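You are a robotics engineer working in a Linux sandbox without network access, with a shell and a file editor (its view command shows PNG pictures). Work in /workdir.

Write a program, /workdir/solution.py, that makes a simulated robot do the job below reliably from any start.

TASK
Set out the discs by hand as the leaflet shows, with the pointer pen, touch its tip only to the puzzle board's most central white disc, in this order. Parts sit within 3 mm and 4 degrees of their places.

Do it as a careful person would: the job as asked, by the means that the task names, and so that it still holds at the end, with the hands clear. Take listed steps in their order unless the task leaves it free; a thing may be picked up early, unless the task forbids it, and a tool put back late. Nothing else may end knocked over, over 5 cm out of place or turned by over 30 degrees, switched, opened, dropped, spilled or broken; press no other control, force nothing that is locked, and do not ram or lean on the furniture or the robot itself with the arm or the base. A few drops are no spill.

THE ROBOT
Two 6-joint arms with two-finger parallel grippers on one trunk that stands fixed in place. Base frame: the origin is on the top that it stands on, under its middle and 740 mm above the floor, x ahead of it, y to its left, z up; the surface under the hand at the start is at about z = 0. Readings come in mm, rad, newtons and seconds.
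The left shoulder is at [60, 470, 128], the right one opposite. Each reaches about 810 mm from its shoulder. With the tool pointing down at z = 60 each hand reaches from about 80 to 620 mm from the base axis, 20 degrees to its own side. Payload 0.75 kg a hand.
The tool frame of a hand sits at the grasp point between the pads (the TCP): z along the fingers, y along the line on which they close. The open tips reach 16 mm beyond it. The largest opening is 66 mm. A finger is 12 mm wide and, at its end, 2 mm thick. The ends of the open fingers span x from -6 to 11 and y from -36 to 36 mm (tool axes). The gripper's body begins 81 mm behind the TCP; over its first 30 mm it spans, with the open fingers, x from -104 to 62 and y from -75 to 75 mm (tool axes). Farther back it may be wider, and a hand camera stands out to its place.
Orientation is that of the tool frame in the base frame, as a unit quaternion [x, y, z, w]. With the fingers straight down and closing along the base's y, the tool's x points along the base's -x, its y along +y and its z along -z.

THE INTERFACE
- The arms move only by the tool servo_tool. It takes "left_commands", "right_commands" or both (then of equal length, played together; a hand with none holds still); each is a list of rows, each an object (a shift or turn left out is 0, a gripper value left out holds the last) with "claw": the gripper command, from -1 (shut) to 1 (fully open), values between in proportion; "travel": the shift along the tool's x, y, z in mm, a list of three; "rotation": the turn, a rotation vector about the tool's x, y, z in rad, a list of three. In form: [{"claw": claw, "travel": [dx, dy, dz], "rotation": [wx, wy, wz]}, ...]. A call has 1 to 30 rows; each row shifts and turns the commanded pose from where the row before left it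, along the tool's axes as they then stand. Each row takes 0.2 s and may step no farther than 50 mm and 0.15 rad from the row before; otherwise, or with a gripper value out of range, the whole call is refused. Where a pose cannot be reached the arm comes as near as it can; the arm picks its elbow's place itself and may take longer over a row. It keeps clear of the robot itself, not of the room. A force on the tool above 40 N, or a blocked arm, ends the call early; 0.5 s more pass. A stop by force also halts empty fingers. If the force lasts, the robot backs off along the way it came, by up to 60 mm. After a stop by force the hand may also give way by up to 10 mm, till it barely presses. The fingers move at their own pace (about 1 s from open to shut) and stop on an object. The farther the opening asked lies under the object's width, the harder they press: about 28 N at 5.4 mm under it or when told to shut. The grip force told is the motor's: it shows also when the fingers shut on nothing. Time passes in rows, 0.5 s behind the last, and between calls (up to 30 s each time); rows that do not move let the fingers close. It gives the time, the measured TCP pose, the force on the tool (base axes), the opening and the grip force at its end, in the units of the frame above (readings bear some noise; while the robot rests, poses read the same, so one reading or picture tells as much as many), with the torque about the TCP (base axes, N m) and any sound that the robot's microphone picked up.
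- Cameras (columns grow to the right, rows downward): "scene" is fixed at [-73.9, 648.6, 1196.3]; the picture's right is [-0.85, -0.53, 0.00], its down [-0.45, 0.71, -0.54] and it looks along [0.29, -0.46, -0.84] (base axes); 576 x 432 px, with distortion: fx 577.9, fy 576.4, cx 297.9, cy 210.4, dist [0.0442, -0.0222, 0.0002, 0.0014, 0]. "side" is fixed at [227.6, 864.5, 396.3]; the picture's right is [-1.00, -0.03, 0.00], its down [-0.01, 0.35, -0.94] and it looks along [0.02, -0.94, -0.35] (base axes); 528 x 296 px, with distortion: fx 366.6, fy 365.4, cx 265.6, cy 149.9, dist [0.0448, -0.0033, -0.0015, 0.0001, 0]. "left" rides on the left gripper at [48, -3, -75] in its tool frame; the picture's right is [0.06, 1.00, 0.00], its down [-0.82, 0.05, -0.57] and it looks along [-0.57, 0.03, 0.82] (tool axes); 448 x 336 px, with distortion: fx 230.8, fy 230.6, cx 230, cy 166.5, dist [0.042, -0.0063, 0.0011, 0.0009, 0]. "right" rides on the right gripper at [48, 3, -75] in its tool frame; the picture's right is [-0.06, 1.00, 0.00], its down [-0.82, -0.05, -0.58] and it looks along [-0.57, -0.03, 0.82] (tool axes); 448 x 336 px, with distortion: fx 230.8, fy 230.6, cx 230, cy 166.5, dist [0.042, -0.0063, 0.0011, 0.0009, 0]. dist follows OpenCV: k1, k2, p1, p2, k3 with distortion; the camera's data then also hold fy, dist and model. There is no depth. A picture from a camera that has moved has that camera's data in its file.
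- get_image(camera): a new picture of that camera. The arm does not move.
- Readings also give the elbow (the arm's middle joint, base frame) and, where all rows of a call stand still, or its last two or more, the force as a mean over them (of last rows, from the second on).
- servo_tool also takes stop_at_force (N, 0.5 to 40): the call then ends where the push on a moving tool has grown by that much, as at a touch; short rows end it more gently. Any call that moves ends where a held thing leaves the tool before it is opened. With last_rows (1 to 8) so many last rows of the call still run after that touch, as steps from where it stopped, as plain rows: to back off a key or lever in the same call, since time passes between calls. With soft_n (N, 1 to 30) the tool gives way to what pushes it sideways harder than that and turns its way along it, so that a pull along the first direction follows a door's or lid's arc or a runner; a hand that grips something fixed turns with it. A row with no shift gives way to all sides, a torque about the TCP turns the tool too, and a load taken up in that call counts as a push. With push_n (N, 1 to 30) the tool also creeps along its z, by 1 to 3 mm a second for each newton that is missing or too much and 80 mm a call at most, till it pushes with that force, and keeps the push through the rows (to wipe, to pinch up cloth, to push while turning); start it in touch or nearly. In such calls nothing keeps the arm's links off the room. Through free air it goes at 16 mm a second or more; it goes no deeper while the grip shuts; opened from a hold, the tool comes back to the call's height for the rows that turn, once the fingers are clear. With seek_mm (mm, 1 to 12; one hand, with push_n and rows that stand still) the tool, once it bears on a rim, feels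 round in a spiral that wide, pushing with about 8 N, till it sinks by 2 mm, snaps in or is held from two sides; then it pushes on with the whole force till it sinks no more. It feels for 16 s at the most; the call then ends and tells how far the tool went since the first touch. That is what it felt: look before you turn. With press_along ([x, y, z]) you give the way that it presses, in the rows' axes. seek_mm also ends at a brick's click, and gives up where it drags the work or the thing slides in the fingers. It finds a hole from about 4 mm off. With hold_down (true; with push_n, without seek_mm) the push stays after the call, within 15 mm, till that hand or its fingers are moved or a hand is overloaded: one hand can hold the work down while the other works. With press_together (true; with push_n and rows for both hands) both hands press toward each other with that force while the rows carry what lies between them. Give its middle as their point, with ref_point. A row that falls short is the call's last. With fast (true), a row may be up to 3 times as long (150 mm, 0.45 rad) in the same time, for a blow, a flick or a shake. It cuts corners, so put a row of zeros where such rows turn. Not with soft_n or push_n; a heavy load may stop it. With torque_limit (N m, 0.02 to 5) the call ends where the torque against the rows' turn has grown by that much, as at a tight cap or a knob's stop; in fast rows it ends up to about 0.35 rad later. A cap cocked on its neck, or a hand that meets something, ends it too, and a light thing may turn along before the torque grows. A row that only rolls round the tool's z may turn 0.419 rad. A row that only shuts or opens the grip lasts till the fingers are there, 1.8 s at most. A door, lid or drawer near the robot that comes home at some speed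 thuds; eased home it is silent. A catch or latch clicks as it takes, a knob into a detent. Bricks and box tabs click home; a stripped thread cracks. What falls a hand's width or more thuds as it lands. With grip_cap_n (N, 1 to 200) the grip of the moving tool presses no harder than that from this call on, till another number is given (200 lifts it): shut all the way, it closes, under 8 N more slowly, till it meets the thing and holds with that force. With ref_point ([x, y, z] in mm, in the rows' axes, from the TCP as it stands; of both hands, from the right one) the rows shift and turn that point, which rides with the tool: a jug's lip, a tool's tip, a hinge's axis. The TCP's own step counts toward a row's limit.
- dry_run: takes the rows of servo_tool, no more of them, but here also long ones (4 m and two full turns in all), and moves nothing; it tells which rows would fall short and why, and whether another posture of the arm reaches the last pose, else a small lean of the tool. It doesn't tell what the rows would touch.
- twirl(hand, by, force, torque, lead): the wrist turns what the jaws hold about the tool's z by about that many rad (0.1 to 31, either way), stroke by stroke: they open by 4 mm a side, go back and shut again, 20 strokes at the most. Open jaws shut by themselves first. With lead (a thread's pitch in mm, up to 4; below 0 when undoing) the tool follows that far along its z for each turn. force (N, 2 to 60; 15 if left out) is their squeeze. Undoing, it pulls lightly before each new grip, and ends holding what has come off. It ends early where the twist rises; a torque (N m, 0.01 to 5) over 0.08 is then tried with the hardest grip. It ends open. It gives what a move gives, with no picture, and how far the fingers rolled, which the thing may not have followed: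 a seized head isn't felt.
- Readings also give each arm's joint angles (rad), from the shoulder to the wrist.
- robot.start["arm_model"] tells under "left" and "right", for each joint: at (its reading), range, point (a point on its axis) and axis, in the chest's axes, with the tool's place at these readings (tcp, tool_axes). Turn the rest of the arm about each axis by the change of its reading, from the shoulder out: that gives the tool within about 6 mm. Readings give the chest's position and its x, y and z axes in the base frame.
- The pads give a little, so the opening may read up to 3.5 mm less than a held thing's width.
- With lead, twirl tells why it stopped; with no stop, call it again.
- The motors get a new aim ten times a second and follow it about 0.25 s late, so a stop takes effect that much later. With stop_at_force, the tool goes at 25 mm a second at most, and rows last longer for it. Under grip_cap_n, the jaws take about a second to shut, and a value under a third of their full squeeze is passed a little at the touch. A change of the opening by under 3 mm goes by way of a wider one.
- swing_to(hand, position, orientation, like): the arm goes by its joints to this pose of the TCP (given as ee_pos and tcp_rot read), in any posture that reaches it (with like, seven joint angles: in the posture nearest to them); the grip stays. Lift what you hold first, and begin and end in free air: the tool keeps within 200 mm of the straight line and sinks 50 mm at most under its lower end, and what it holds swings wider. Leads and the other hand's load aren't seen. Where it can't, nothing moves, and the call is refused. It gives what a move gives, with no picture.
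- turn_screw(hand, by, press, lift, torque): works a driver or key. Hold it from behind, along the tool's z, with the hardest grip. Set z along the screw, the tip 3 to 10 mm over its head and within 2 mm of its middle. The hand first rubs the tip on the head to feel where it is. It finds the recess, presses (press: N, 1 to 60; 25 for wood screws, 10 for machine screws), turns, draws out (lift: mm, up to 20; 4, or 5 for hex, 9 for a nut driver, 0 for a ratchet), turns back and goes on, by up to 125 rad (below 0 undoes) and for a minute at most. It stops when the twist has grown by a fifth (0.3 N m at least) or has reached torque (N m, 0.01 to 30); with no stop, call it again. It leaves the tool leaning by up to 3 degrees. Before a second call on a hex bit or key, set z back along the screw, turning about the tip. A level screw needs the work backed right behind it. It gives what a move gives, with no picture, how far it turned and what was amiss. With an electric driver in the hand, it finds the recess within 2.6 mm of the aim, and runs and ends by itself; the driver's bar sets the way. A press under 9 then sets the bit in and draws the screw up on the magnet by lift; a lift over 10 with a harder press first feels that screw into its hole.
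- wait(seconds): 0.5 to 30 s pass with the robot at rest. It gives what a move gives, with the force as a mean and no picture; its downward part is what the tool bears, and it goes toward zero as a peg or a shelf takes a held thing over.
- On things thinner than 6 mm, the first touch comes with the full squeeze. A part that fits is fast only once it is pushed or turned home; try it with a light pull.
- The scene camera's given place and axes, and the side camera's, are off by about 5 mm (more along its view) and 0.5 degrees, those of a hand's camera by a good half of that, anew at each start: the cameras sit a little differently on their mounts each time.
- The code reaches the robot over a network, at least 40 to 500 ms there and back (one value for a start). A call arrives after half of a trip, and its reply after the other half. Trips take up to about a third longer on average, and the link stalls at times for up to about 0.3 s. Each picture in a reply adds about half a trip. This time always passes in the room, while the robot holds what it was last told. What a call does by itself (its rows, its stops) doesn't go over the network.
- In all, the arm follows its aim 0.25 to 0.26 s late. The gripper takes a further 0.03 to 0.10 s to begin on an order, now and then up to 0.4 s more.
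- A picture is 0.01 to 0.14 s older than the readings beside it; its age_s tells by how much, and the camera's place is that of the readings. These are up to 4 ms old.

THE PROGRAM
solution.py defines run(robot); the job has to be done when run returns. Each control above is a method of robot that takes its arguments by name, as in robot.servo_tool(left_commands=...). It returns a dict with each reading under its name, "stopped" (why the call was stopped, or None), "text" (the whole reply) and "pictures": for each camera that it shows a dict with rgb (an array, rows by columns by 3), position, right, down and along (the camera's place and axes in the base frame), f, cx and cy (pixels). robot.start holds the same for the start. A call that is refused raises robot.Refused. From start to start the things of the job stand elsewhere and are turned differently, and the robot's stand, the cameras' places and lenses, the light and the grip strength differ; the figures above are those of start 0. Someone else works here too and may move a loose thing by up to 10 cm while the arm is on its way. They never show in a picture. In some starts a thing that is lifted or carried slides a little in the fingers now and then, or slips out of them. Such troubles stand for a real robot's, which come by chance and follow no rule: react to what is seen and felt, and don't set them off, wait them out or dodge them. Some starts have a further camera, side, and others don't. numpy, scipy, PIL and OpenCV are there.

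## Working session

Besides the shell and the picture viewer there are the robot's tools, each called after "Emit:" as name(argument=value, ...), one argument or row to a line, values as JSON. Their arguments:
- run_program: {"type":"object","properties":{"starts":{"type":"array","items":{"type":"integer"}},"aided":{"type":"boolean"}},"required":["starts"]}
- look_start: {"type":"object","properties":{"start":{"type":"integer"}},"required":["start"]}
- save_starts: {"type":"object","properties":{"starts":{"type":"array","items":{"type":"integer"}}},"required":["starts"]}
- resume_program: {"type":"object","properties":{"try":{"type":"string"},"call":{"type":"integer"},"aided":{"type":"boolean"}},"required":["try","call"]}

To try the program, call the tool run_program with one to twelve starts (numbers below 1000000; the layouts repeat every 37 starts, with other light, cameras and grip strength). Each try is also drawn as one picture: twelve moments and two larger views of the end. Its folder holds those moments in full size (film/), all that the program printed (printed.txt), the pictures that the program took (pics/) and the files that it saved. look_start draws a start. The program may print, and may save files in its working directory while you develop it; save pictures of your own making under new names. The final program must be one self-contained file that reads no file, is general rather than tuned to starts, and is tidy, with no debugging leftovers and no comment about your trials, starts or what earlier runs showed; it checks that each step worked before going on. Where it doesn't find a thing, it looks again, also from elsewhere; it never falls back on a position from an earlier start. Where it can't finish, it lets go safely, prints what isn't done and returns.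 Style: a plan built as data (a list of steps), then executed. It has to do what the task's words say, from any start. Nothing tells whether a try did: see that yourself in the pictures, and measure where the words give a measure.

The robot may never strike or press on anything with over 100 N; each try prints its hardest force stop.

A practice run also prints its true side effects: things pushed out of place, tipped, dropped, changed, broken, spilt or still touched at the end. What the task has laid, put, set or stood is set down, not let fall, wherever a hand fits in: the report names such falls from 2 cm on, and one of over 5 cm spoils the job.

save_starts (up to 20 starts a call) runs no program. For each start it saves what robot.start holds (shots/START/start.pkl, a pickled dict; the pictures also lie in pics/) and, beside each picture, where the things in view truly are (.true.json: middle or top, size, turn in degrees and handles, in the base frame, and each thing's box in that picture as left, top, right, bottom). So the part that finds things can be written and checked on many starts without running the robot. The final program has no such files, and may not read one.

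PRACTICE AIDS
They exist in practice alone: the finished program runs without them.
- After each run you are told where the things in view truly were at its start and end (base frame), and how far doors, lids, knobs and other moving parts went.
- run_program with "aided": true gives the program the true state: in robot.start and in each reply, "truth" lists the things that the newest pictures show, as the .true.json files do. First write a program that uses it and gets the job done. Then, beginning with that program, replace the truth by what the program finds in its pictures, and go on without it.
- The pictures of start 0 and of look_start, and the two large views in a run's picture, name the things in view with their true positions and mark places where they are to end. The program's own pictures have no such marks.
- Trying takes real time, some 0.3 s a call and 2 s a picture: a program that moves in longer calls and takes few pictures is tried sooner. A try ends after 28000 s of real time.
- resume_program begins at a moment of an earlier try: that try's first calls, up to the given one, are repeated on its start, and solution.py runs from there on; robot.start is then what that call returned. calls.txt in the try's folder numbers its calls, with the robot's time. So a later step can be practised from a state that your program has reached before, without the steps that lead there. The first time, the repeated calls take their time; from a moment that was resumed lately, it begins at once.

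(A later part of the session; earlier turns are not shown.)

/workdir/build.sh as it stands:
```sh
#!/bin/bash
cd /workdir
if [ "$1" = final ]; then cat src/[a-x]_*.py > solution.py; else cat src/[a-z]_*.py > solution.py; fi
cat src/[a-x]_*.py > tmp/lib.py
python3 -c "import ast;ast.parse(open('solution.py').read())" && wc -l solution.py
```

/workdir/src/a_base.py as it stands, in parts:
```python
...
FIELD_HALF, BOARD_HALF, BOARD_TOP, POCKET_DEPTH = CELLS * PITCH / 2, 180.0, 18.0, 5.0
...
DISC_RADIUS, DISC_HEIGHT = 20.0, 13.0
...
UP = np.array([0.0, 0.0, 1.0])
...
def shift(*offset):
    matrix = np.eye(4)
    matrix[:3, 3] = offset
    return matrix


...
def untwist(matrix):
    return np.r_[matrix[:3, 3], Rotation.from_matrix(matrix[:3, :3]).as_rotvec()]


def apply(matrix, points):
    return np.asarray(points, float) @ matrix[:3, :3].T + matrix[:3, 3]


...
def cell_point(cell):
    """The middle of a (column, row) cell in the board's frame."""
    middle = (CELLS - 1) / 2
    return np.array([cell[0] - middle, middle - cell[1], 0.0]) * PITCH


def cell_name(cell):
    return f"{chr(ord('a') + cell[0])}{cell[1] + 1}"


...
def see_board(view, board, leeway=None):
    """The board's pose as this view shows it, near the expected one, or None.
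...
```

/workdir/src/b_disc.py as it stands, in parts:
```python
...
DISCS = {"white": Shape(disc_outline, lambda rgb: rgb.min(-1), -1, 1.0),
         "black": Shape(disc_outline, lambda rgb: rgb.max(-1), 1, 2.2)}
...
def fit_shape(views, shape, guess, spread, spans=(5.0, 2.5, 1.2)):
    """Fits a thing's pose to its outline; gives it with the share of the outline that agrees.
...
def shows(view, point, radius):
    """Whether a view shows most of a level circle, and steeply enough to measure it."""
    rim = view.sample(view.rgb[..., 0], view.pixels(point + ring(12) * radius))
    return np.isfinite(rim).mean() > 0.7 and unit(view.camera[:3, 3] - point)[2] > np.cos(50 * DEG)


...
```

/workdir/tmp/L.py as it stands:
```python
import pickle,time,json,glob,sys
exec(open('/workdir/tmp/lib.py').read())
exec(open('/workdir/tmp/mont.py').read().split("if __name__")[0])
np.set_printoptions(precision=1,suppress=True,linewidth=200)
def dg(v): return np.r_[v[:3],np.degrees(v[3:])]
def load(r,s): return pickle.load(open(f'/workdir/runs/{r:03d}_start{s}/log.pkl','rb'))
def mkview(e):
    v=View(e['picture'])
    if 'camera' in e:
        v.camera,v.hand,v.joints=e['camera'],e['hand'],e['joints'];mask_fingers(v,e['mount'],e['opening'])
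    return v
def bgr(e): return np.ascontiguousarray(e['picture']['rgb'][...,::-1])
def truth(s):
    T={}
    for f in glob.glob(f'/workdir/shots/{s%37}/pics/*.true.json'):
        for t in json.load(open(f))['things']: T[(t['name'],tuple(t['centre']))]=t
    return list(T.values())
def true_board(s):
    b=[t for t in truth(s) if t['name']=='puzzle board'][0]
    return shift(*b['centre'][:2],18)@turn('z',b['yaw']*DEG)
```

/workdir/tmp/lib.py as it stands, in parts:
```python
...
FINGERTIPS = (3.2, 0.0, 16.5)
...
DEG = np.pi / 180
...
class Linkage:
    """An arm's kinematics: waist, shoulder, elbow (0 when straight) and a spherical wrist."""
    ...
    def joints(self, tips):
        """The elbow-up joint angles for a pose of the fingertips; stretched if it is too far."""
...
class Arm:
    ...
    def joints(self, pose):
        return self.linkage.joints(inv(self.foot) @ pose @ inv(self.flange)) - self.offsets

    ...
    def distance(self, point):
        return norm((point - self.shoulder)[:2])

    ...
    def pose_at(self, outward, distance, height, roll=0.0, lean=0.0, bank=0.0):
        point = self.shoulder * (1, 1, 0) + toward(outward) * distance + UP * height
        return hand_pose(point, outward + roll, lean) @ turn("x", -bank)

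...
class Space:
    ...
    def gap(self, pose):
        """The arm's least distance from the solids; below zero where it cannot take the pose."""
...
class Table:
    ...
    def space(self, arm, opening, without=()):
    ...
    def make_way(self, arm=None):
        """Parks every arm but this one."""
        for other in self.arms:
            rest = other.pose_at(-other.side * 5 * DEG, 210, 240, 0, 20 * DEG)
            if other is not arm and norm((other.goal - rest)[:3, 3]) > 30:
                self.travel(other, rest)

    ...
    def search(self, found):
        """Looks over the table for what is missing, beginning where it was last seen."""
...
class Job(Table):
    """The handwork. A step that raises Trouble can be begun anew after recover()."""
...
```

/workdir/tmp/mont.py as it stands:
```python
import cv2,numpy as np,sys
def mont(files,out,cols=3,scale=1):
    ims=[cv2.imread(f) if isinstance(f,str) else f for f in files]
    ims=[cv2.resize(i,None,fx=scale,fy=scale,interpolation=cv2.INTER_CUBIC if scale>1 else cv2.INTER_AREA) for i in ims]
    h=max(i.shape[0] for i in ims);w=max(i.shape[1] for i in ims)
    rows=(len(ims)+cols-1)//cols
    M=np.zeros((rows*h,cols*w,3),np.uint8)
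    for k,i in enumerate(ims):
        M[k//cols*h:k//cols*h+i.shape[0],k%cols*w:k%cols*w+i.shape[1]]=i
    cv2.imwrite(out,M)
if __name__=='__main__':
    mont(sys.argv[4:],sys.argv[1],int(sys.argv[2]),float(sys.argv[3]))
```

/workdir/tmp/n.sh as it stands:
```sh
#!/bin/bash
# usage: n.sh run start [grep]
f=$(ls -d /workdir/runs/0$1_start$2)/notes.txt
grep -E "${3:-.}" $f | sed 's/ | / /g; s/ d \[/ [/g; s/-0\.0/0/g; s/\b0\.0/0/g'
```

View /workdir/tmp/a.png

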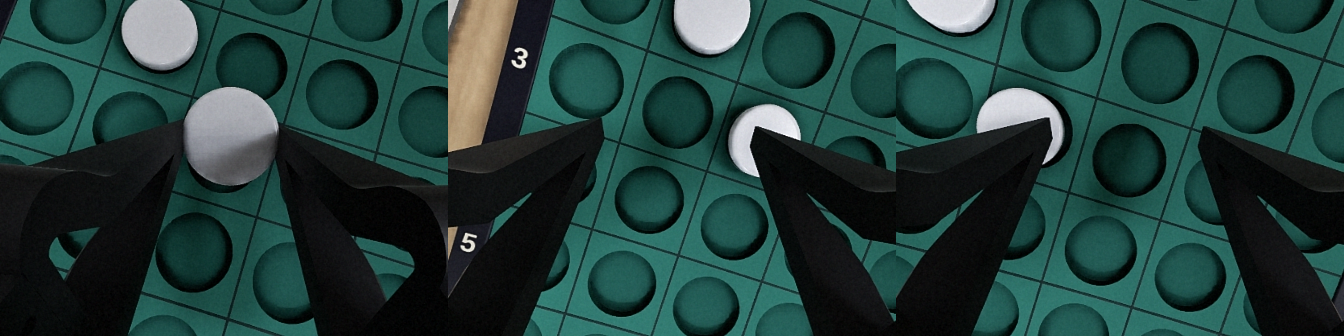

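View /workdir/tmp/b.png

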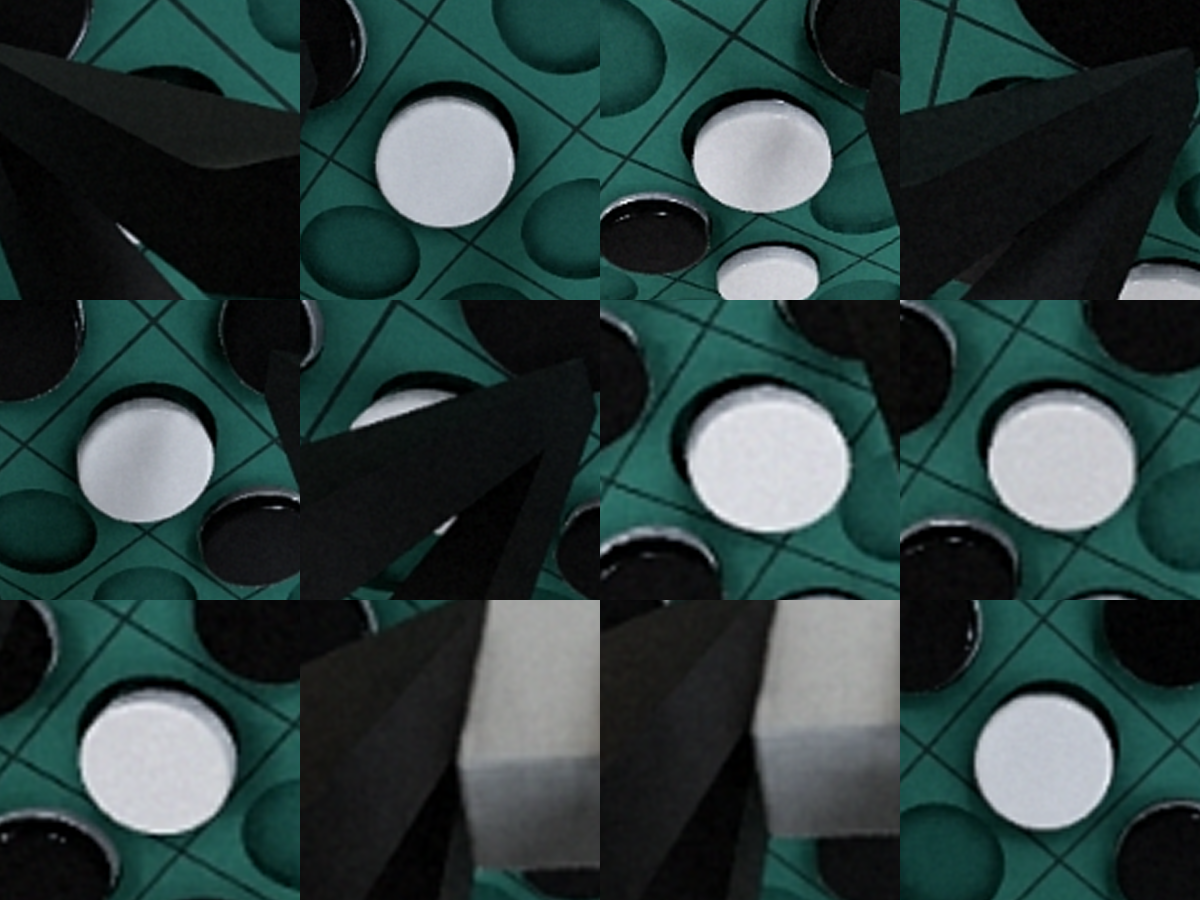

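```bash
cd /workdir && cat > tmp/t13.py <<'E'
exec(open('tmp/L.py').read())
def allseat(r,s,cells=None,lo=0,hi=10**9,verbose=True):
    d=load(r,s);L=d['log'];B=d['board']
    views=[]
    for i,e in enumerate(L):
        if e['kind']=='look' and lo<=i<=hi and ('set_disc/look_from' in e['by'] or 'check_discs' in e['by'] or 'measure_pen' in e['by']):
            v=mkview(e);seen=see_board(v,B)
            if seen is None: continue
            v.camera=B@inv(seen)@v.camera;v.i=i;views.append(v)
    pat={(1,1):'white',(2,2):'white',(2,1):'black',(2,3):'black',(3,2):'black',(3,3):'black',(4,3):'black'}
    for c in cells or pat:
        P=B@shift(*cell_point(c)+UP*(DISC_HEIGHT/2-POCKET_DEPTH))
        vs=[v for v in views if shows(v,P[:3,3],22) and fit_shape([v],DISCS[pat[c]],P,(3,3,1,.02,.02,0))[1]>0.75]
        if not vs: continue
        pose,q=fit_shape(vs,DISCS[pat[c]],P,(8,8,3,.2,.2,0))
        print(cell_name(c),np.round(dg(untwist(inv(P)@pose))[:5],1),round(q,2),[v.i for v in vs] if verbose else len(vs))
if __name__=='__main__':
    allseat(int(sys.argv[1]),int(sys.argv[2]))
E
python3 tmp/t13.py 15 1030; python3 - <<'E'
exec(open('tmp/L.py').read())
d=load(15,1030)
L=d['log']
for i in range(296,317):
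    e=L[i]
    if e['kind']=='move': print(i,e['n'],e['by'][-28:],e['goal'][:3,3],e['pose'][:3,3],e['reply']['right_ft_force'],e['reply']['right_opening'])
B=d['board'];print(apply(B,cell_point((2,2))))
E
grep -n "POCKET\|CELLS\|PITCH" src/a_base.py | head
```

```text
b2 [ 0.9  0.7  0.3 -0.3  0.9] 0.98 [98, 100, 154, 272]
c3 [-3.6 -0.7  2.3  0.7  6.4] 1.0 [128, 274, 281, 283]
c2 [ 0.6  0.7  0.   0.5 -0. ] 0.91 [154, 156, 212, 272, 274, 276, 279, 281, 283]
c4 [-0.9 -0.8  0.   0.4  0.3] 0.95 [180, 182, 214, 240, 274, 276, 281, 283]
d3 [-0.4  0.8  0.1  0.8 -0. ] 0.82 [130, 156, 212, 214, 238, 279, 281]
d4 [ 0.8 -0.7  0.1  0.6  0.3] 0.92 [238, 240, 269, 276, 279, 281]
e4 [-0.7 -0.7 -0.   1.   0.1] 0.92 [267, 269, 279, 281]
296 386 e_pen/look_over_board/travel [ 313.3 -133.1  169.5] [ 311.6 -135.6  165.5] [-2.9, -4.4, -2.4] 12.0
298 389 point_at/travel [404.  -89.4 182.2] [403.3 -90.4 174.9] [-4.0, -5.5, -3.8] 12.0
299 390 point_at/descend [404.  -89.4 173.2] [404.  -89.8 165.8] [3.3, 2.5, 1.7] 12.0
300 391 point_at/descend [404.  -89.4 165.2] [404.9 -89.2 164.9] [2.0, 1.6, 1.9] 12.0
301 392 point_at/descend [404.  -89.4 159.2] [404.  -90.5 155.7] [5.7, 5.7, 0.9] 12.0
302 393 point_at/descend [404.  -89.4 153.2] [404.6 -90.1 155.6] [1.9, 0.6, 2.1] 12.0
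303 394 point_at/touch_down [404.  -89.4 151.2] [403.9 -89.7 151.7] [2.1, 1.1, 2.6] 12.0
304 395 point_at/touch_down [404.  -89.4 149.2] [404.  -89.4 150.8] [0.7, 1.1, 1.0] 12.0
305 396 point_at/touch_down [404.  -89.4 147.2] [403.8 -89.3 149.4] [1.1, 1.1, 1.4] 12.0
306 397 point_at/touch_down [404.  -89.4 145.2] [404.  -89.3 146.5] [1.5, 1.7, 2.2] 12.0
307 398 point_at/touch_down [404.  -89.4 143.2] [404.  -88.9 145.9] [0.4, 0.5, 1.4] 12.0
308 399 point_at/touch_down [404.  -89.4 141.2] [403.8 -89.1 143.5] [1.0, 1.4, 2.1] 12.0
309 400 point_at/touch_down [404.  -89.4 139.2] [403.9 -88.8 141. ] [2.0, 0.4, 2.5] 12.0
310 401 point_at/touch_down [404.  -89.4 137.2] [403.8 -89.2 138. ] [0.8, 1.0, 1.2] 12.0
311 402 point_at/touch_down [404.  -89.4 135.2] [403.5 -89.3 136.4] [1.4, 0.5, 1.2] 12.0
312 403 point_at/touch_down [404.  -89.4 133.2] [403.8 -88.8 135.2] [0.1, -0.4, 1.3] 12.0
313 404 point_at/touch_down [404.  -89.4 131.2] [403.8 -89.  134.1] [2.3, 1.8, 7.0] 12.0
314 405 point_at [404.  -89.4 170.1] [403.7 -88.7 169.2] [-1.2, -0.7, -3.2] 12.0
315 406 e_pen/look_over_board/travel [ 315.3 -130.9  170.2] [ 314.2 -130.3  164.4] [3.5, 4.3, 1.6] 12.0
[418.3 -73.5  17.9]
21:CELLS, PITCH = 6, 54.0
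22:FIELD_HALF, BOARD_HALF, BOARD_TOP, POCKET_DEPTH = CELLS * PITCH / 2, 180.0, 18.0, 5.0
23:ALL_CELLS = list(itertools.product(range(CELLS), repeat=2))
116:    middle = (CELLS - 1) / 2
117:    return np.array([cell[0] - middle, middle - cell[1], 0.0]) * PITCH
291:    astray = (reach > FIELD_HALF + 4) & (reach < FIELD_HALF + PITCH) & is_green(colours)
292:    bare = (reach < FIELD_HALF - 4) & (reach > FIELD_HALF - PITCH / 2) & is_pale(colours)
314:        phase = (spots * (2 * np.pi / PITCH)).astype(np.float32)
321:    locked[:3, 3] = np.r_[camera[:2, 3] - np.angle(wave) * PITCH / (2 * np.pi), height]
322:    offsets = patch((0, 0, 0), 2 * PITCH, PITCH).reshape(-1, 3)
```

```bash
cd /workdir && for s in 1004 1005 1010 1011 1014 1020 1022; do echo == $s; tmp/n.sh 15 $s '^(pen|point|back)' | cut -c1-420; done
```

```text
== 1004
pen block [0.4 0.3] 0.85 pen [-2.6 -3.9 0 2.3 -0.8 1.4] 0.86 [0.9 1.0 3.3] [0.2 -0.3 0] grip 12.00 
point board [0.1 -0.2 -0.3 0.1 0 0] held [1.2 -0.1 0.2 0.1 0.3] 0.62 slant 24.00 [0.8 -1.2 0.6] [9.0 -1.2] [7.2 0.8] [4.4 0.3] [1.7 3.9] [1.8 2.4] [1.8 1.6] [1.7 4.9] [1.3 9.3] touch 1.33 
back board [0 0 0.1 0 0 0] held [1.1 0.2 0.1 0.5 0.5] 0.54 block [-0.4 -0.5] 0.76 [-0.7 0.4 -0.5] 
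back board [0.1 0.1 0.2 -0.1 -0.1 0] held [-0.8 0 0 -0.4 1.5] 0.54 block [-3.3 -1.7] 0.81 [0.4 -0.3 -2.1] 
back board [0 -0.1 -0.3 0.1 0.1 0] held [0.3 0 0.1 -0.6 2.4] 0.65 block [-1.0 -0.1] 0.91 [-0.4 0.6 0.5] 
back board [0 0.1 0.3 -0.1 -0.1 0] held [-0.9 0.2 0 0.4 8.7] 0.50 [0.3 0.3 0.7] 
back board [0 0.1 0.2 0 0 0] held [-0.1 0.1 0.1 0.5 2.4] 0.52 [-0.2 -0.1 -0.7] 
back board [0 -0.2 -0.5 0.1 0 0] held [-0.5 -0.1 0 -0.1 3.6] 0.53 [-0.2 -0.1 -0.3] [0 0.1 -0.4] [9.8 -0.8] [6.6 -0.7] [3.7 0.5] [3.3 6.5] [3.4 8.4] [3.1 11.1] floor 3.11 pen [2.1 -0.3 0.1 -0.1 -1.1 0.6] 0.61
== 1005
pen block [-0.4 0.4] 0.84 pen [-2.7 -4.1 -0.1 0.8 -1.1 0.3] 0.81 [1.3 0.3 1.5] [-0.1 0.4 0.1] grip 10.90 
point board [0.3 0 0 0.1 0 0] held [0.2 0.1 0.1 -0.1 1.0] 0.73 slant 24.00 [-0.4 0.1 0.2] [8.9 0.3] [6.7 0.5] [4.7 0.7] [3.7 0.9] [0.9 0.5] [0.5 2.1] [0.2 7.9] touch 0.23 
back board [0 0.2 -0.1 0 -0.1 0] held [0.3 0.1 0.1 0.5 0.1] 0.69 block [-1.3 -2.4] 0.79 [0.4 -0.1 -0.4] [-0.3 0.1 3.6] [8.2 -0.4] [5.5 -0.3] [2.8 0.3] [-0.4 3.2] [-0.6 9.8] floor -0.60 block [-2.0 -0.1] 0.86 pen [9.0 8.8 0 -2.2 5.4 0.9] 0.81
== 1010
pen block [0.3 0.1] 0.89 pen [-2.8 -4.5 0 2.3 -1.1 1.2] 0.83 [-0.3 0.3 1.4] [0.6 0.3 0.7] grip 11.90 
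point board [-0.1 -0.2 -0.2 0.1 0 0] held [0.4 0.1 0.1 1.0 0.3] 0.65 slant 20.00 [0.1 0.2 0.3] [10.3 0] [6.9 1.3] [3.5 0.8] [0.9 2.4] [0.7 1.0] [0.5 6.8] touch 0.53 
back board [-0.3 0.4 0.2 0 0 0] held [0.5 0 0.1 -0.3 0.1] 0.65 block [-0.2 -0.2] 0.87 [0.3 0.4 -0.6] 
back board [0 -0.3 -0.1 0 0 0] held [-0.5 -0.1 0 -0.7 2.8] 0.58 block [-3.2 -0.6] 0.87 [0.6 0.4 -0.3] [0.2 -0.3 0.5] [9.8 1.1] [6.4 0.3] [2.7 1.4] [0.6 2.6] [0.2 8.3] floor 0.16 block [0.1 0.1] 0.88 pen [6.1 8.4 0.2 -4.9 2.7 0.1] 0.85
== 1011
pen block [-1.3 -1.7] 0.90 pen [-2.9 -4.0 0 2.2 -0.9 1.3] 0.86 [0.7 0.1 1.5] [-0.2 -0.6 -0.3] grip 12.00 
point board [0.2 0 0.3 0 0.1 0] held [1.1 0.2 0.2 0.8 0.3] 0.58 slant 8.00 [0 0.6 -0.4] [6.1 -0.2] [5.3 0.8] [2.5 0.7] [2.0 1.2] [-0.8 5.4] [-0.8 4.4] touch -0.82 
back board [0.1 0 -0.3 0 0 0] held [-0.2 0.1 0 -0.4 0.1] 0.58 block [-1.5 -0.5] 0.87 [-0.6 -1.1 -2.0] [0 0.2 -0.1] 
back board [0.2 0 0 0 -0.1 0] held [-0.4 0 0 -0.6 0.7] 0.58 block [-1.8 -0.6] 0.85 [0.2 -1.5 -0.6] [-0.3 0.7 -1.7] [0.8 -0.4 -0.5] [9.3 0.1] [5.5 -0.2] [3.1 -0.4] [1.3 -0.6] [0.7 6.6] floor 0.68 block [-0.3 0.2] 0.90 pen [4.4 0.3 0.1 -0.5 -0.7 0] 0.66
== 1014
pen block [0.2 0] 0.87 pen [-1.7 -3.9 0.2 2.1 -4.2 1.4] 0.82 [-0.5 -0.4 1.4] [0.2 0.4 0.4] grip 12.10 
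point board [-0.1 0.1 0 0 0 0] held [-0.1 0.3 0 1.1 -0.1] 0.58 slant 12.00 [0.6 0.1 -1.9] [9.4 1.0] [7.2 0.8] [5.3 0.2] [3.2 0.6] [1.6 0.9] [0.3 0.7] [-0.3 8.2] touch -0.30 
back board [0.2 0 -0.1 0 0 0] held [-0.1 0.1 0 -0.1 0] 0.58 block [-1.4 -0.7] 0.84 [-0.1 0 0.1] [-0.2 0.2 0.6] [8.8 -0.3] [5.9 0.1] [2.8 0] [0.6 -0.5] [0.2 9.6] floor 0.24 block [1.2 -1.4] 0.89 pen [8.7 9.3 0 -4.7 1.7 -0.3] 0.78
== 1020
pen block [0.2 0.4] 0.89 pen [-2.6 -4.4 0 2.5 -0.6 0.9] 0.75 [1.6 1.5 2.6] [0.9 -0.5 -0.1] grip 11.80 
point board [-0.2 0.1 -0.1 0 -0.1 0] held [0.9 0.2 0.1 0.4 0.4] 0.62 slant 32.00 [0.9 0.4 4.5] [5.3 -0.4] [2.5 1.2] [2.4 -0.3] [1.8 3.0] [1.6 4.6] [1.5 6.9] [1.4 8.7] touch 1.35 
back board [0.2 0.2 0 0 0 0] held [1.1 0.1 0.1 -0.1 0.4] 0.62 block [-0.9 -0.7] 0.87 [0.2 -0.6 0.1] [0.5 0.5 0.9] [9.6 -0.6] [6.8 0] [3.4 -0.3] [0.6 -1.1] [-1.5 4.6] [-1.6 9.7] floor -1.62 block [-1.7 -0.8] 1.00 pen [-1.4 -1.2 0 0.6 -0.2 0.9] 0.72
== 1022
pen block [0.9 -2.1] 0.83 pen [-2.5 -3.8 0 2.2 -0.3 0.8] 0.78 [0.1 -0.1 2.0] [0.1 -0.2 0] grip 11.80 
point board [0.1 0.2 -0.1 0 0 0.1] held [-0.5 0.3 0 0.7 -0.2] 0.58 slant 20.00 [-0.3 -1.4 -3.7] [6.0 0.8] [3.7 0.8] [2.8 4.0] [2.5 3.8] [2.2 4.6] [1.9 4.7] [1.7 8.6] [1.6 8.3] [1.3 12.1] touch 1.27 
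back board [-0.3 -0.4 0.3 0 0 0] held [0.6 0.1 0.1 0 0.1] 0.54 block [-0.6 -0.5] 0.73 [-0.4 1.3 1.0] [0.1 -0.3 -1.0] [-0.6 0.5 -0.7] [9.0 0.5] [5.3 -0.3] [2.2 -0.5] [1.6 6.5] [1.4 9.8] floor 1.43 block [-0.6 -0.3] 0.77 pen [1.2 -1.2 0 0 0 0.8] 0.63
```

```bash
cd /workdir && python3 - <<'E'
exec(open('tmp/L.py').read())
for s in (1004,1010):
    d=load(15,s)
    L=d['log']
    k=0
    print('==',s)
    for i,e in enumerate(L):
        if e['kind']=='move' and ('return_pen' in e['by'] or 'recover' in e['by'] or e['by'].endswith('take_pen')) and e['n']>350:
            k+=1
            if k<20: print(i,e['n'],e['by'][-18:],e['goal'][:3,3],(e['pose']-e['goal'])[:3,3],e['reply']['right_ft_force'],e['reply']['right_opening'])
    if s==1004:
        looks=[e for e in L if e['kind']=='look' and '_pen' in e['by']]
        mont([bgr(e) for e in looks[:4]+looks[-3:-1]],'tmp/a.png',3)
E
```

```text
== 1004
311 400 en_holder/take_pen [ 471.  -293.4  193. ] [ 1.3 -1.1 -4.4] [-0.2, 0.4, -3.2] 12.0
328 418 _over_board/travel [302.7 -53.8 169.3] [ -0.5  -1.1 -15.1] [3.8, 5.7, 0.9] 11.7
330 421 k/look_from/travel [ 472.6 -292.   197.1] [ -0.5  -2.9 -14.6] [2.0, -0.6, -2.6] 11.7
332 424 return_pen/descend [ 472.2 -292.5  190.1] [  0.1  -2.4 -13.5] [4.9, 2.1, 1.6] 11.7
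333 425 return_pen/descend [ 472.2 -292.5  184.1] [-2.5  0.8 -2.2] [-2.6, -1.3, -0.7] 11.7
334 426 return_pen/descend [ 472.2 -292.5  179.1] [1.2 0.3 2.4] [0.0, 0.5, 1.8] 11.7
335 427 return_pen/descend [ 472.2 -292.5  175.1] [ 0.7 -0.4  0.5] [4.2, 1.6, 1.3] 11.7
336 428 return_pen/descend [ 472.2 -292.5  165.1] [ 0.2  0.2 -1.6] [4.1, 1.2, 0.5] 11.7
337 429 return_pen/descend [ 472.2 -292.5  159.1] [-0.3 -0.  -1. ] [6.0, 2.1, 0.7] 11.7
338 430 return_pen/descend [ 472.2 -292.5  149.1] [-0.3 -0.1  0.4] [1.3, 0.7, 1.1] 11.7
339 431 return_pen/descend [ 472.2 -292.5  141.1] [-0.1  0.   1. ] [-0.3, -1.1, 1.3] 11.7
340 432 return_pen/descend [ 472.2 -292.5  134.1] [-0.2 -0.2  3.4] [2.3, 2.0, 10.3] 11.7
341 433 return_pen/descend [ 472.2 -292.5  127.1] [ 0.9  0.6 10.5] [0.7, 0.5, 17.6] 11.7
342 435 recover [ 473.1 -291.9  190. ] [-0.5  0.6 -3.3] [-5.4, -1.9, -2.0] 11.7
343 437 _over_board/travel [351.3 -61.9 168.2] [ -2.8  -0.5 -11.4] [-3.0, -5.2, -1.7] 11.7
345 440 k/look_from/travel [ 475.4 -291.1  197.1] [ -0.9  -2.  -13. ] [5.7, 2.9, 2.1] 11.7
347 443 return_pen/descend [ 472.1 -292.8  190.1] [  0.3  -2.  -12.7] [6.2, 2.7, 0.9] 11.7
348 444 return_pen/descend [ 472.1 -292.8  184.1] [-2.3  0.7 -3.3] [0.4, 0.2, 0.2] 11.7
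349 445 return_pen/descend [ 472.1 -292.8  179.1] [ 1.3 -0.5  1.8] [0.1, 0.0, 1.8] 11.7
== 1010
296 391 en_holder/take_pen [ 401.9 -350.1  193. ] [-0.6  1.3 -0.5] [-0.6, -0.1, -2.5] 11.9
311 407 _over_board/travel [280.5 -62.8 168.5] [  0.3   0.  -14. ] [3.7, 6.4, 1.0] 11.9
313 410 k/look_from/travel [ 403.7 -349.3  196.2] [-1.   0.4 -8.8] [4.5, 1.0, 0.6] 11.9
315 413 return_pen/descend [ 403.5 -349.6  189.2] [-0.1  0.8 -8.8] [3.1, 1.5, 1.5] 11.9
316 414 return_pen/descend [ 403.5 -349.6  183.2] [-0.8 -0.2 -1.8] [4.1, 1.4, 1.0] 11.9
317 415 return_pen/descend [ 403.5 -349.6  178.2] [-0.4 -0.5  0.2] [1.5, 0.4, 2.0] 11.9
318 416 return_pen/descend [ 403.5 -349.6  174.2] [-0.3 -0.4  0.6] [-0.5, 0.2, 1.7] 11.9
319 417 return_pen/descend [ 403.5 -349.6  164.2] [-0.1  0.4 -0.4] [0.8, -0.3, 1.6] 11.9
320 418 return_pen/descend [ 403.5 -349.6  158.2] [-0.1  0.3  0.6] [0.0, 1.1, 0.9] 11.9
321 419 return_pen/descend [ 403.5 -349.6  148.2] [-0.8 -0.1  0.4] [0.0, -0.2, 2.7] 11.9
322 420 return_pen/descend [ 403.5 -349.6  140.2] [ 0.1 -0.2 -0.8] [-0.3, 0.3, 0.9] 11.9
323 421 return_pen/descend [ 403.5 -349.6  133.2] [0.6 0.5 4.3] [1.6, 1.3, 12.4] 11.9
324 422 return_pen/descend [ 403.5 -349.6  126.2] [ 4.2  1.4 10.2] [-0.2, 0.9, 19.2] 12.2
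325 424 recover [ 407.7 -348.1  190. ] [-0.4 -0.6 -3.9] [0.6, 1.1, -2.4] 11.9
326 426 _over_board/travel [330.3 -69.2 168.3] [ -2.7  -1.5 -12.1] [-2.6, -5.7, -1.7] 11.9
328 429 k/look_from/travel [ 407.  -349.4  196.1] [-1.7 -0.7 -8.7] [3.9, 1.3, 1.0] 11.9
330 432 return_pen/descend [ 403.8 -350.1  189.1] [-0.9 -1.2 -8.1] [3.8, 2.5, 1.2] 11.9
331 433 return_pen/descend [ 403.8 -350.1  183.1] [-0.5 -0.9 -2.6] [0.4, -0.2, 1.8] 11.9
332 434 return_pen/descend [ 403.8 -350.1  178.1] [ 0.1 -0.1  0.3] [0.5, -0.2, 1.8] 11.9
```

View /workdir/tmp/a.png

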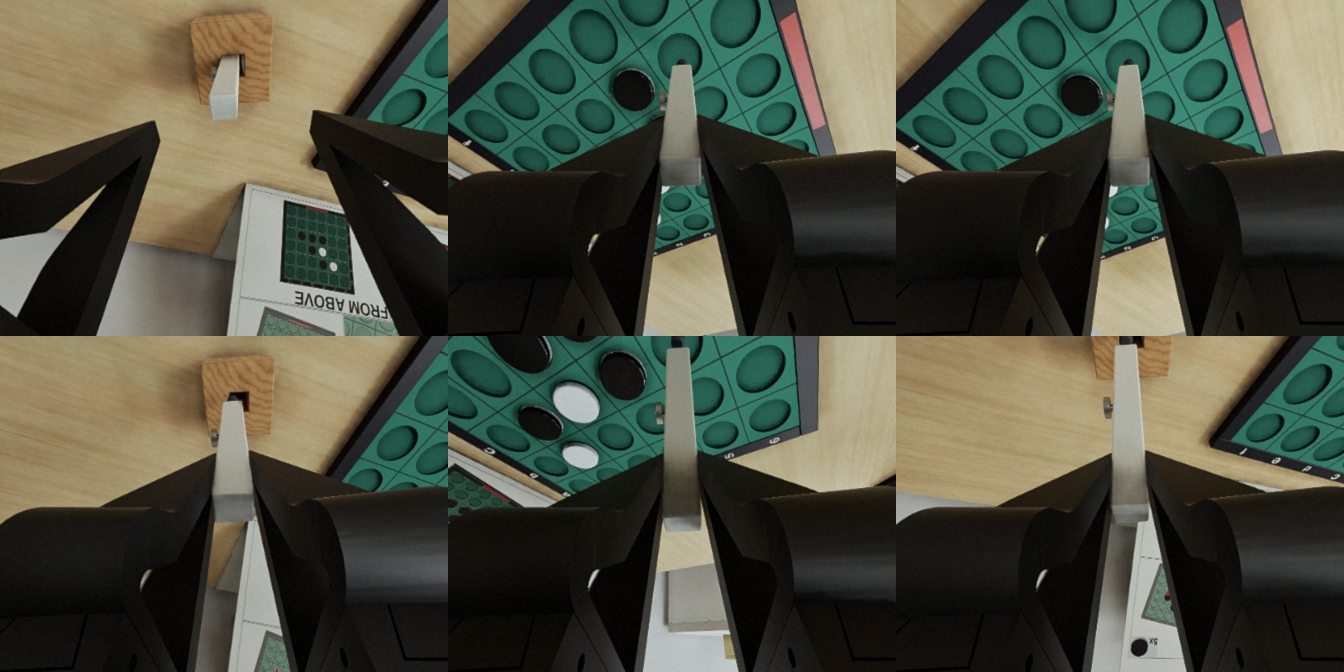

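```bash
cd /workdir && python3 - <<'E'
exec(open('tmp/L.py').read())
for s in (1004,1005,1010,1011,1014,1020,1022,1030):
    d=load(15,s)
    L=d['log']
    out=[]
    for i,e in enumerate(L):
        if e['kind']=='move' and 'return_pen/descend' in e['by'] and 139<e['goal'][2,3]<152:
            out.append((apply(e['pose'],np.array([0,0,84.]))-apply(e['goal'],np.array([0,0,84.])))[:2])
    print(s,*out[:8])
E
for s in 1010 1020; do echo == $s; tmp/n.sh 15 $s '^(c4|d3|e4)' | cut -c1-300; done
```

```text
1004 [-1.9 -1.3] [-2.  -1.2] [-1.7 -0.9] [-2.3 -1.6] [9.  2.2] [8.9 3.4] [-2.2 -1.3] [-2.2 -1.2]
1005 [-1.4 -0.7] [-2.5 -1. ]
1010 [-2.4 -0.9] [-1.4 -1. ] [-1.1 -0.9] [-2.3 -1.4]
1011 [-1.9 -2.3] [-1.3 -1.8] [-2.5 -0.9] [-1.7 -0.6]
1014 [-1.  -0.1] [-0.4  0.2]
1020 [-2.6 -1.4] [-1.6 -1. ]
1022 [-2.8 -1.1] [-2.  -0.4]
1030 [-1.8  0.2] [-0.5  0.2]
== 1010
c4 left 0.70 [10.0 -30.0 15.0] -1 501 
c4 left 0.76 [10.0 30.0 15.0] -1 501 
c4 left 1.90 [10.0 -30.0 15.0] -1 501 
c4 left 2.17 [20.0 0 60.0] -1 501 see [0.4 0.1 0.2] 0.69 [0 -0.4 0.6] [-0.3 -0.1 0.1] grip 38.60 board [-0.1 0.1 0.1 0 -0.1 -0.1] held [1.5 0 -2.2 0.1 7.4] 0.91 [-1.0 1.3 -0.7] [0.6 0.6 0.5] level [0.8 1.7 -4.4] seat [0 -0.1 -0.2 -1.9 -1.7] block [-0.7 0.7] 0.94 
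d3 right 0.38 [-10.0 0 0] -1 568 see [-0.9 -0.7 0.4] 1.00 [1.5 0.4 2.1] [-0.1 0.1 0.5] grip 38.60 board [0.1 -0.1 -0.2 0.1 0 0] held [-1.0 0 0.3 0.5 1.1] 0.97 [-0.5 0 0.5] level [-1.8 1.1 -3.4] seat [1.0 -1.0 0.1 -0.8 -0.2] 
e4 right 6.45 [-10.0 45.0 0] 1 493 see [-0.6 5.9 0.1] 0.27 block [0.2 0.1] 0.98 
e4 right 02 [0 0 0] -1 493 see [0.2 0.1 0.4] 0.90 [0.3 0 0.2] [-0.1 0.3 0.3] grip 38.60 board [0.2 -0.1 -0.1 0 0 0] held [-0.9 -0.1 -0.6 0 -0.3] 0.94 [-1.8 -1.3 -2.0] [0.8 -0.2 -0.9] level [-1.4 0.6 -4.4] seat [0.8 -0.4 0.3 -0.3 1.5] 
== 1020
c4 left 0.21 [0 30.0 0] -1 426 see [-1.1 1.0 0.4] 0.90 search 4 
c4 left 0.21 [0 -30.0 0] -1 426 see [0.2 0.5 0.4] 1.00 search 4 
c4 left 0.67 [10.0 0 15.0] -1 426 see [-0.2 0.6 0.3] 0.77 [0 -0.7 0.1] [0.2 -0.1 0] grip 38.40 board [0.2 0.1 0.2 0 0 0] held [-0.2 0.1 0.5 0.1 -3.4] 0.94 [-1.5 0.8 -0.6] [0.4 -0.4 -0.8] level [-1.0 0 -4.6] seat [-0.6 -0.6 0 0.6 -0.6] block [4.0 2.4] 0.98 
d3 right 2.93 [20.0 0 -165.0] 1 638 see [0.8 0.7 0.2] 0.58 search 3 block [-3.8 -2.8] 0.85 
d3 right 2.93 [20.0 0 -165.0] 1 638 see [0.9 0.2 0.2] 0.58 search 3 block [3.1 2.6] 1.00 
d3 right 2.93 [20.0 0 -165.0] 1 638 see [0.5 -0.1 0.2] 0.58 search 3 block [-3.2 -2.4] 0.82 
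d3 right 2.93 [20.0 0 -165.0] 1 638 see [0.4 0.4 0.2] 0.58 search 3 block [4.5 2.4] 1.00 
d3 right 2.93 [20.0 0 -165.0] 1 638 see [0.2 0.1 0.2] 0.58 search 3 block [-4.4 -2.2] 0.86 
d3 right 2.93 [20.0 0 -165.0] 1 638 see [1.1 0.6 0.2] 0.60 [0.1 0.9 0.5] [0 -0.5 0.3] grip 38.20 board [0.3 0.1 -0.1 -0.1 -0.1 0] held [0.2 -0.2 1.3 0 -3.3] 0.85 [-0.1 0.7 3.6] level [0.2 0.1 -2.1] seat [0 0 0 0 0] 
e4 right 0.40 [-10.0 0 0] -1 565 see [0.4 0.5 0.3] 0.92 [-0.3 1.5 1.3] [0.5 0 -0.2] grip 38.40 board [0 -0.4 0.1 -0.1 0 0] held [0.3 -0.2 0.6 0 0.9] 0.97 [0.4 0.3 0.4] level [-0.4 -1.2 -3.5] seat [1.0 0.2 0.3 -0.4 0.8] 
```

```bash
cd /workdir && python3 - <<'E'
exec(open('tmp/L.py').read())
ims=[]
for s in (1010,1020,1011):
    d=load(15,s)
    L=d['log']
    print('==',s)
    for i,e in enumerate(L):
        if e['kind']=='move' and 'out of reach' in e['reply']['text']:
            lk=Linkage(d['start']['arm_model'][e['arm']],d['start']['chest position'])
            print(i,e['n'],e['by'][-20:],e['rows'],e['goal'][:3,3],np.round(lk.joints(e['command']),2).tolist(),e['reply'][e['arm']+'_joint angles'])
            print('   ',[l for l in e['reply']['text'].split('\n') if 'out of reach' in l])
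    picks=[(i,e) for i,e in enumerate(L) if e['kind']=='look' and e['by'].endswith('pick')]
    for i,e in picks:
        if 'descend' not in L[i+1]['by']: ims.append(bgr(e)); print('missed',i,e['hand'][:3,3])
print(np.round(lk.limits,2).tolist())
mont(ims[:2]+ims[-3:],'tmp/a.png',3)
E
```

```text
== 1010
144 194 set_disc/pick/travel 7 [178.2 428.7  40.3] [-0.36, -0.31, 2.4, 0.01, 1.2, 0.36] [0.36, -0.506, 0.0, 2.594, -0.007, 1.196, -0.363]
    ["left hand out of reach, approached as far as the arm can: row 7 (row 7: the arm would meet the robot's body; short by 24.0 mm and 0.07 rad)"]
147 200 set_disc/pick/travel 7 [177.7 428.   40.3] [-0.16, -0.29, 2.43, -0.12, 1.16, -0.31] [0.157, -0.487, 0.0, 2.621, 0.117, 1.162, 0.309]
    ["left hand out of reach, approached as far as the arm can: row 7 (row 7: the arm would meet the robot's body; short by 14.0 mm and 0.035 rad)"]
151 207 set_disc/pick/travel 7 [178.  428.6  40.3] [-0.38, -0.3, 2.38, 0.03, 1.22, 0.33] [0.377, -0.494, 0.0, 2.578, -0.026, 1.223, -0.335]
    ["left hand out of reach, approached as far as the arm can: row 7 (row 7: the arm would meet the robot's body; short by 27.0 mm and 0.07 rad)"]
missed 245 [ 328.6 -172.2   47.4]
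== 1020
149 202 et_disc/pick/descend 3 [187.4 401.6  20. ] [-0.42, -0.33, 2.51, -0.05, 0.93, -0.49] [0.428, -0.52, 0.0, 2.707, 0.051, 0.93, 0.49]
    ["left hand out of reach, approached as far as the arm can: row 1 (row 1: the arm would meet the robot's body; short by 4.0 mm and 0.0 rad)"]
158 216 et_disc/pick/descend 3 [187.6 401.6  20. ] [-0.45, -0.28, 2.51, -0.04, 0.91, 0.52] [0.452, -0.473, 0.0, 2.702, 0.037, 0.913, -0.52]
    ["left hand out of reach, approached as far as the arm can: row 3 (row 3: the arm would meet the robot's body; short by 4.0 mm and 0.0 rad)"]
missed 195 [ 169.4 -374.1   37.8]
missed 204 [ 169.4 -373.4   38.1]
missed 211 [ 167.6 -372.7   37.4]
missed 220 [ 170.3 -373.9   38.2]
missed 227 [ 170.2 -373.    39.6]
== 1011
missed 305 [ 387.6 -311.4   32.4]
missed 312 [ 387.6 -310.3   32.8]
[[-3.05, 3.05], [-1.62, 1.42], [0.2, 2.91], [-3.05, 3.05], [0.2, 2.2], [-3.05, 3.05]]
```

View /workdir/tmp/a.png

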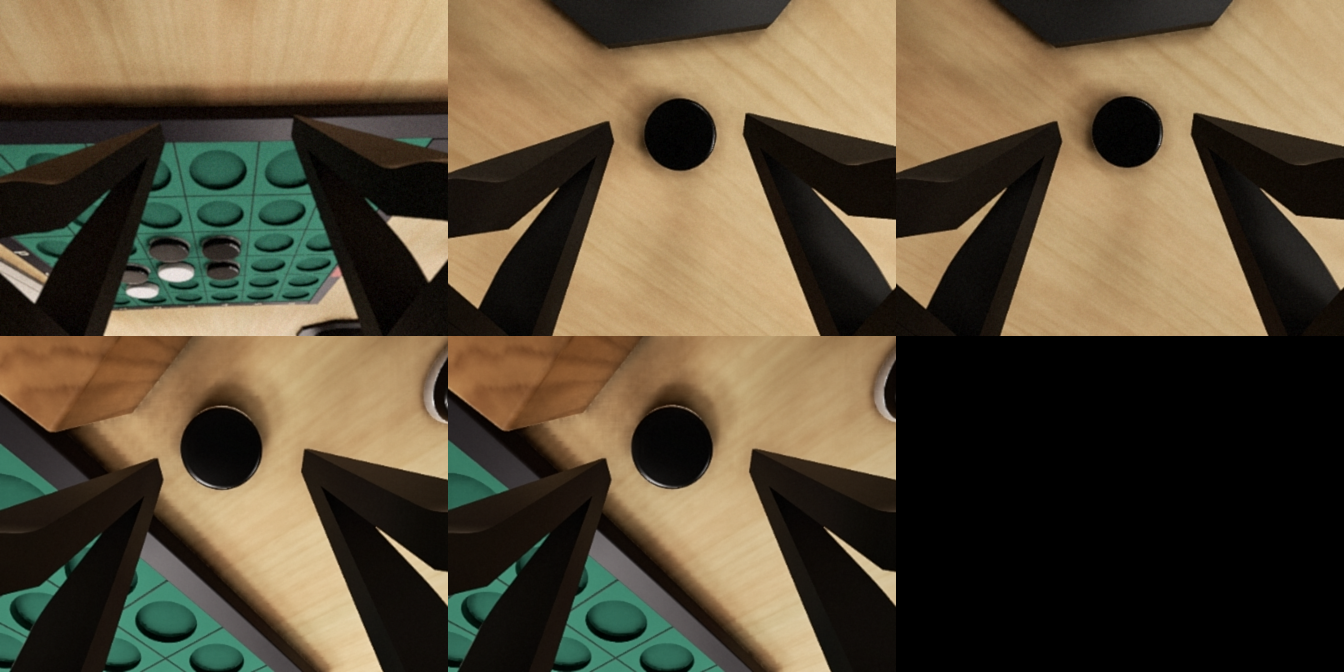

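```bash
cd /workdir && grep -n "def find_edges" -A32 src/a_base.py && cat tmp/lib.py > solution.py && cat >> solution.py <<'E'

import pickle
def note(*a): pass
def run(robot):
    job = Job(robot); job.make_way()
    out = []
    for arm, outward in ((job.arms[0], -20), (job.arms[1], 50)):
        for lean in (-20, -10, 0, 10, 20, 35):
            for roll in (0, 30, 60, 90, 135, 165):
                for height in (3, 40, 120):
                    ds = np.linspace(250, 90, 28)
                    poses = [arm.pose_at(outward * DEG, 250, 200, roll * DEG / 2, lean * DEG)] + [arm.pose_at(outward * DEG, d, height, roll * DEG, lean * DEG) for d in ds]
                    rows, cur = [], arm.command
                    for p in poses:
                        step = untwist(shift(*FINGERTIPS) @ inv(cur) @ p @ inv(shift(*FINGERTIPS))); cur = p
                        rows.append({"travel": step[:3].tolist(), "rotation": step[3:].tolist()})
                    r = robot.dry_run(**{f"{arm.name}_commands": rows})
                    out.append((arm.name, outward, lean, roll, height, poses, r["text"]))
    pickle.dump(dict(start=robot.start, out=out), open("dry.pkl", "wb"))
    print(out[1][-1][:500])
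E
```

```text
185:def find_edges(view, image, pixels, normals, span, gamma=2.2):
186-    """Where the image rises most along each normal, and by what ratio (as a logarithm)."""
187-    steps = np.arange(-span - 3, span + 3.1, 0.25)
188-    profile = view.sample(image, pixels[:, None] + steps[None, :, None] * normals[:, None])
189-    level, steps = np.log(profile + 12), steps[6:-6]
190-    ratio = np.nan_to_num(level[:, 12:] - level[:, :-12]) * (np.abs(steps + 0.5) < span + 0.6)
191-    best = ratio.argmax(1)
192-    light = profile ** gamma
193-    slope = np.nan_to_num(light[:, 8:-4] - light[:, 4:-8]) * (np.abs(steps - steps[best, None] - 0.5) < 2.6)
194-    weight = np.clip(slope - 0.5 * slope.max(1, keepdims=True), 0, None) + 1e-9
195-    offset = (weight * steps).sum(1) / weight.sum(1)
196-    seen = np.isfinite(profile[:, len(profile[0]) // 2]) & (np.abs(steps[best] + 0.5) < span + 0.4)
197-    return pixels + offset[:, None] * normals, ratio.max(1) * seen
198-
199-
200-# ---------------------------------------------------------------- seeing the fingers
201-
202-def finger_edge(sign, opening, outer, back):
203-    """Points on a finger's outline as its camera sees it, so far back from the fingertips."""
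204-    back = np.asarray(back, float)
205-    across = opening / 2 + (0.8 + 0.548 * back) * outer
206-    return np.stack([(5.1 + 0.17 * back) * (1 if outer else -1), sign * across, -back], -1)
207-
208-
209-def fit_camera_mount(views, mount):
210-    """Corrects the camera's pose on the hand by the outline of the open fingers."""
211-    view = copy(views[0])
212-    view.free = True
213-    image = np.mean([each.rgb.max(2) for each in views], 0)
214-    points, normals = [], []
215-    for sign in (-1, 1):
216-        end = np.linspace((3, sign * FULL_OPENING / 2, 0), (-3, sign * FULL_OPENING / 2, 0), 10)
217-        for line in (finger_edge(sign, FULL_OPENING, True, np.linspace(22, 3, 20)), end,
```

Emit:
run_program(
  starts=[1010],
  aided=true,
)

```text
start 1010: the program ran to its end; ended at 18 s after 218 calls; force stops 0; side effects: none; picture: runs/016_start1010/film.png
truly, at the start (base frame, mm): puzzle board middle [366.0, 23.0, 9.0], turned -90.0 degrees; puzzle disc middle [292.0, -211.0, 7.0], turned -84.0 degrees; puzzle disc middle [244.0, 275.0, 7.0], turned 34.0 degrees; puzzle disc middle [314.0, 263.0, 7.0], turned -101.0 degrees; puzzle disc middle [196.0, -350.0, 7.0], turned 84.0 degrees; puzzle disc middle [382.0, 340.0, 7.0], turned 55.0 degrees; puzzle disc middle [492.0, -232.0, 7.0], turned -143.0 degrees; puzzle disc middle [184.0, 432.0, 7.0], turned 160.0 degrees; pointer pen middle [406.0, -352.0, 76.0], turned -91.0 degrees; pen block middle [408.0, -347.0, 29.0], turned -91.0 degrees; leaflet middle [692.0, -40.0, 133.0], turned -88.0 degrees
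truly, at the end (base frame, mm): puzzle board middle [366.0, 23.0, 9.0], turned -90.0 degrees; puzzle disc middle [292.0, -211.0, 7.0], turned -84.0 degrees; puzzle disc middle [244.0, 275.0, 7.0], turned 34.0 degrees; puzzle disc middle [314.0, 263.0, 7.0], turned -101.0 degrees; puzzle disc middle [196.0, -350.0, 7.0], turned 84.0 degrees; puzzle disc middle [382.0, 340.0, 7.0], turned 55.0 degrees; puzzle disc middle [492.0, -232.0, 7.0], turned -143.0 degrees; puzzle disc middle [184.0, 432.0, 7.0], turned 160.0 degrees; pointer pen middle [406.0, -352.0, 76.0], turned -91.0 degrees; pen block middle [408.0, -347.0, 29.0], turned -91.0 degrees
left hand would fall short: row 21, 22, 23, 24, 25, 26, 27, 28, 29 (row 21: the arm would meet the robot's body; short by 9.0 mm and 0.0 rad; no clear posture reaches the last pose from here)
```

```bash
cd /workdir && ./build.sh && cat > tmp/t14.py <<'E'
exec(open('tmp/L.py').read())
import re
def note(*a):pass
D=pickle.load(open('runs/016_start1010/dry.pkl','rb'))
class R: start=D['start']
job=Job(R)
rows=[]
for name,outward,lean,roll,h,poses,text in D['out']:
    arm=job.arms[name=='right']
    m=re.search(r'\(row (\d+): ([^;]*);',text)
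    if not m: rows.append((name,lean,roll,h,None,None,None,None));continue
    k=int(m.group(1))-1
    rows.append((name,lean,roll,h,arm.distance(poses[k][:3,3]),m.group(2),job.space(arm,58,['table']).gap(poses[k]),poses[k]))
if __name__=='__main__':
    print(Counter(r[5] for r in rows))
    for name in ('left','right'):
      for h in (3,40,120):
        print(name,h)
        for lean in (-20,-10,0,10,20,35):
            print('  ',lean,' '.join('   -    ' if r[4] is None else f"{r[4]:4.0f}{'b' if 'body' in r[5] else 's' if 'itself' in r[5] else 'j'}{r[6]:4.0f}" for r in rows if r[0]==name and r[3]==h and r[1]==lean))
E
python3 tmp/t14.py | head -23
```

```text
1629 solution.py
Counter({"the arm would meet the robot's body": 158, None: 58})
left 3
   -20  197b  18  179b  18  191b  25  173b  27  149b  22  120b-inf
   -10  173b  11  167b  17  179b  24  167b  16  161b  21  131b -31
   0  126b -10  143b  12  167b  25  167b  14  173b  24  155b -28
   10  114b  -5  131b  18  161b  30  167b  16  179b  22  185b -17
   20  102b   2  120b   9  149b  22  167b  21  197b  25  250b  20
   35   96b   2  108b  -1  137b  14  167b  25  220b  28  250b   3
left 40
   -20  137b -20  155b   1  173b   8  161b  16  143b  22  120b-inf
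   -10  126b -20  143b   5  161b   6  161b  10  149b  14  126b -18
   0  114b -20  131b   5  155b  14  161b   8  161b  14  131b -31
   10  108b -11  126b  12  149b  24  161b  10  167b  15  149b -36
   20  108b   8  120b  21  143b  26  161b  16  179b  15  191b -25
   35  108b  25  120b  23  137b  26  155b  21  197b  13  250b   6
left 120
   -20    -       90b -10   96b -10   90b -10    -        -    
   -10    -        -        -        -        -        -    
   0    -        -        -        -        -        -    
   10    -        -        -        -        -        -    
   20    -        -        -        -       96b -10   96b  -1
   35    -        -        -        -      126b  -5  149b -22
right 3
```

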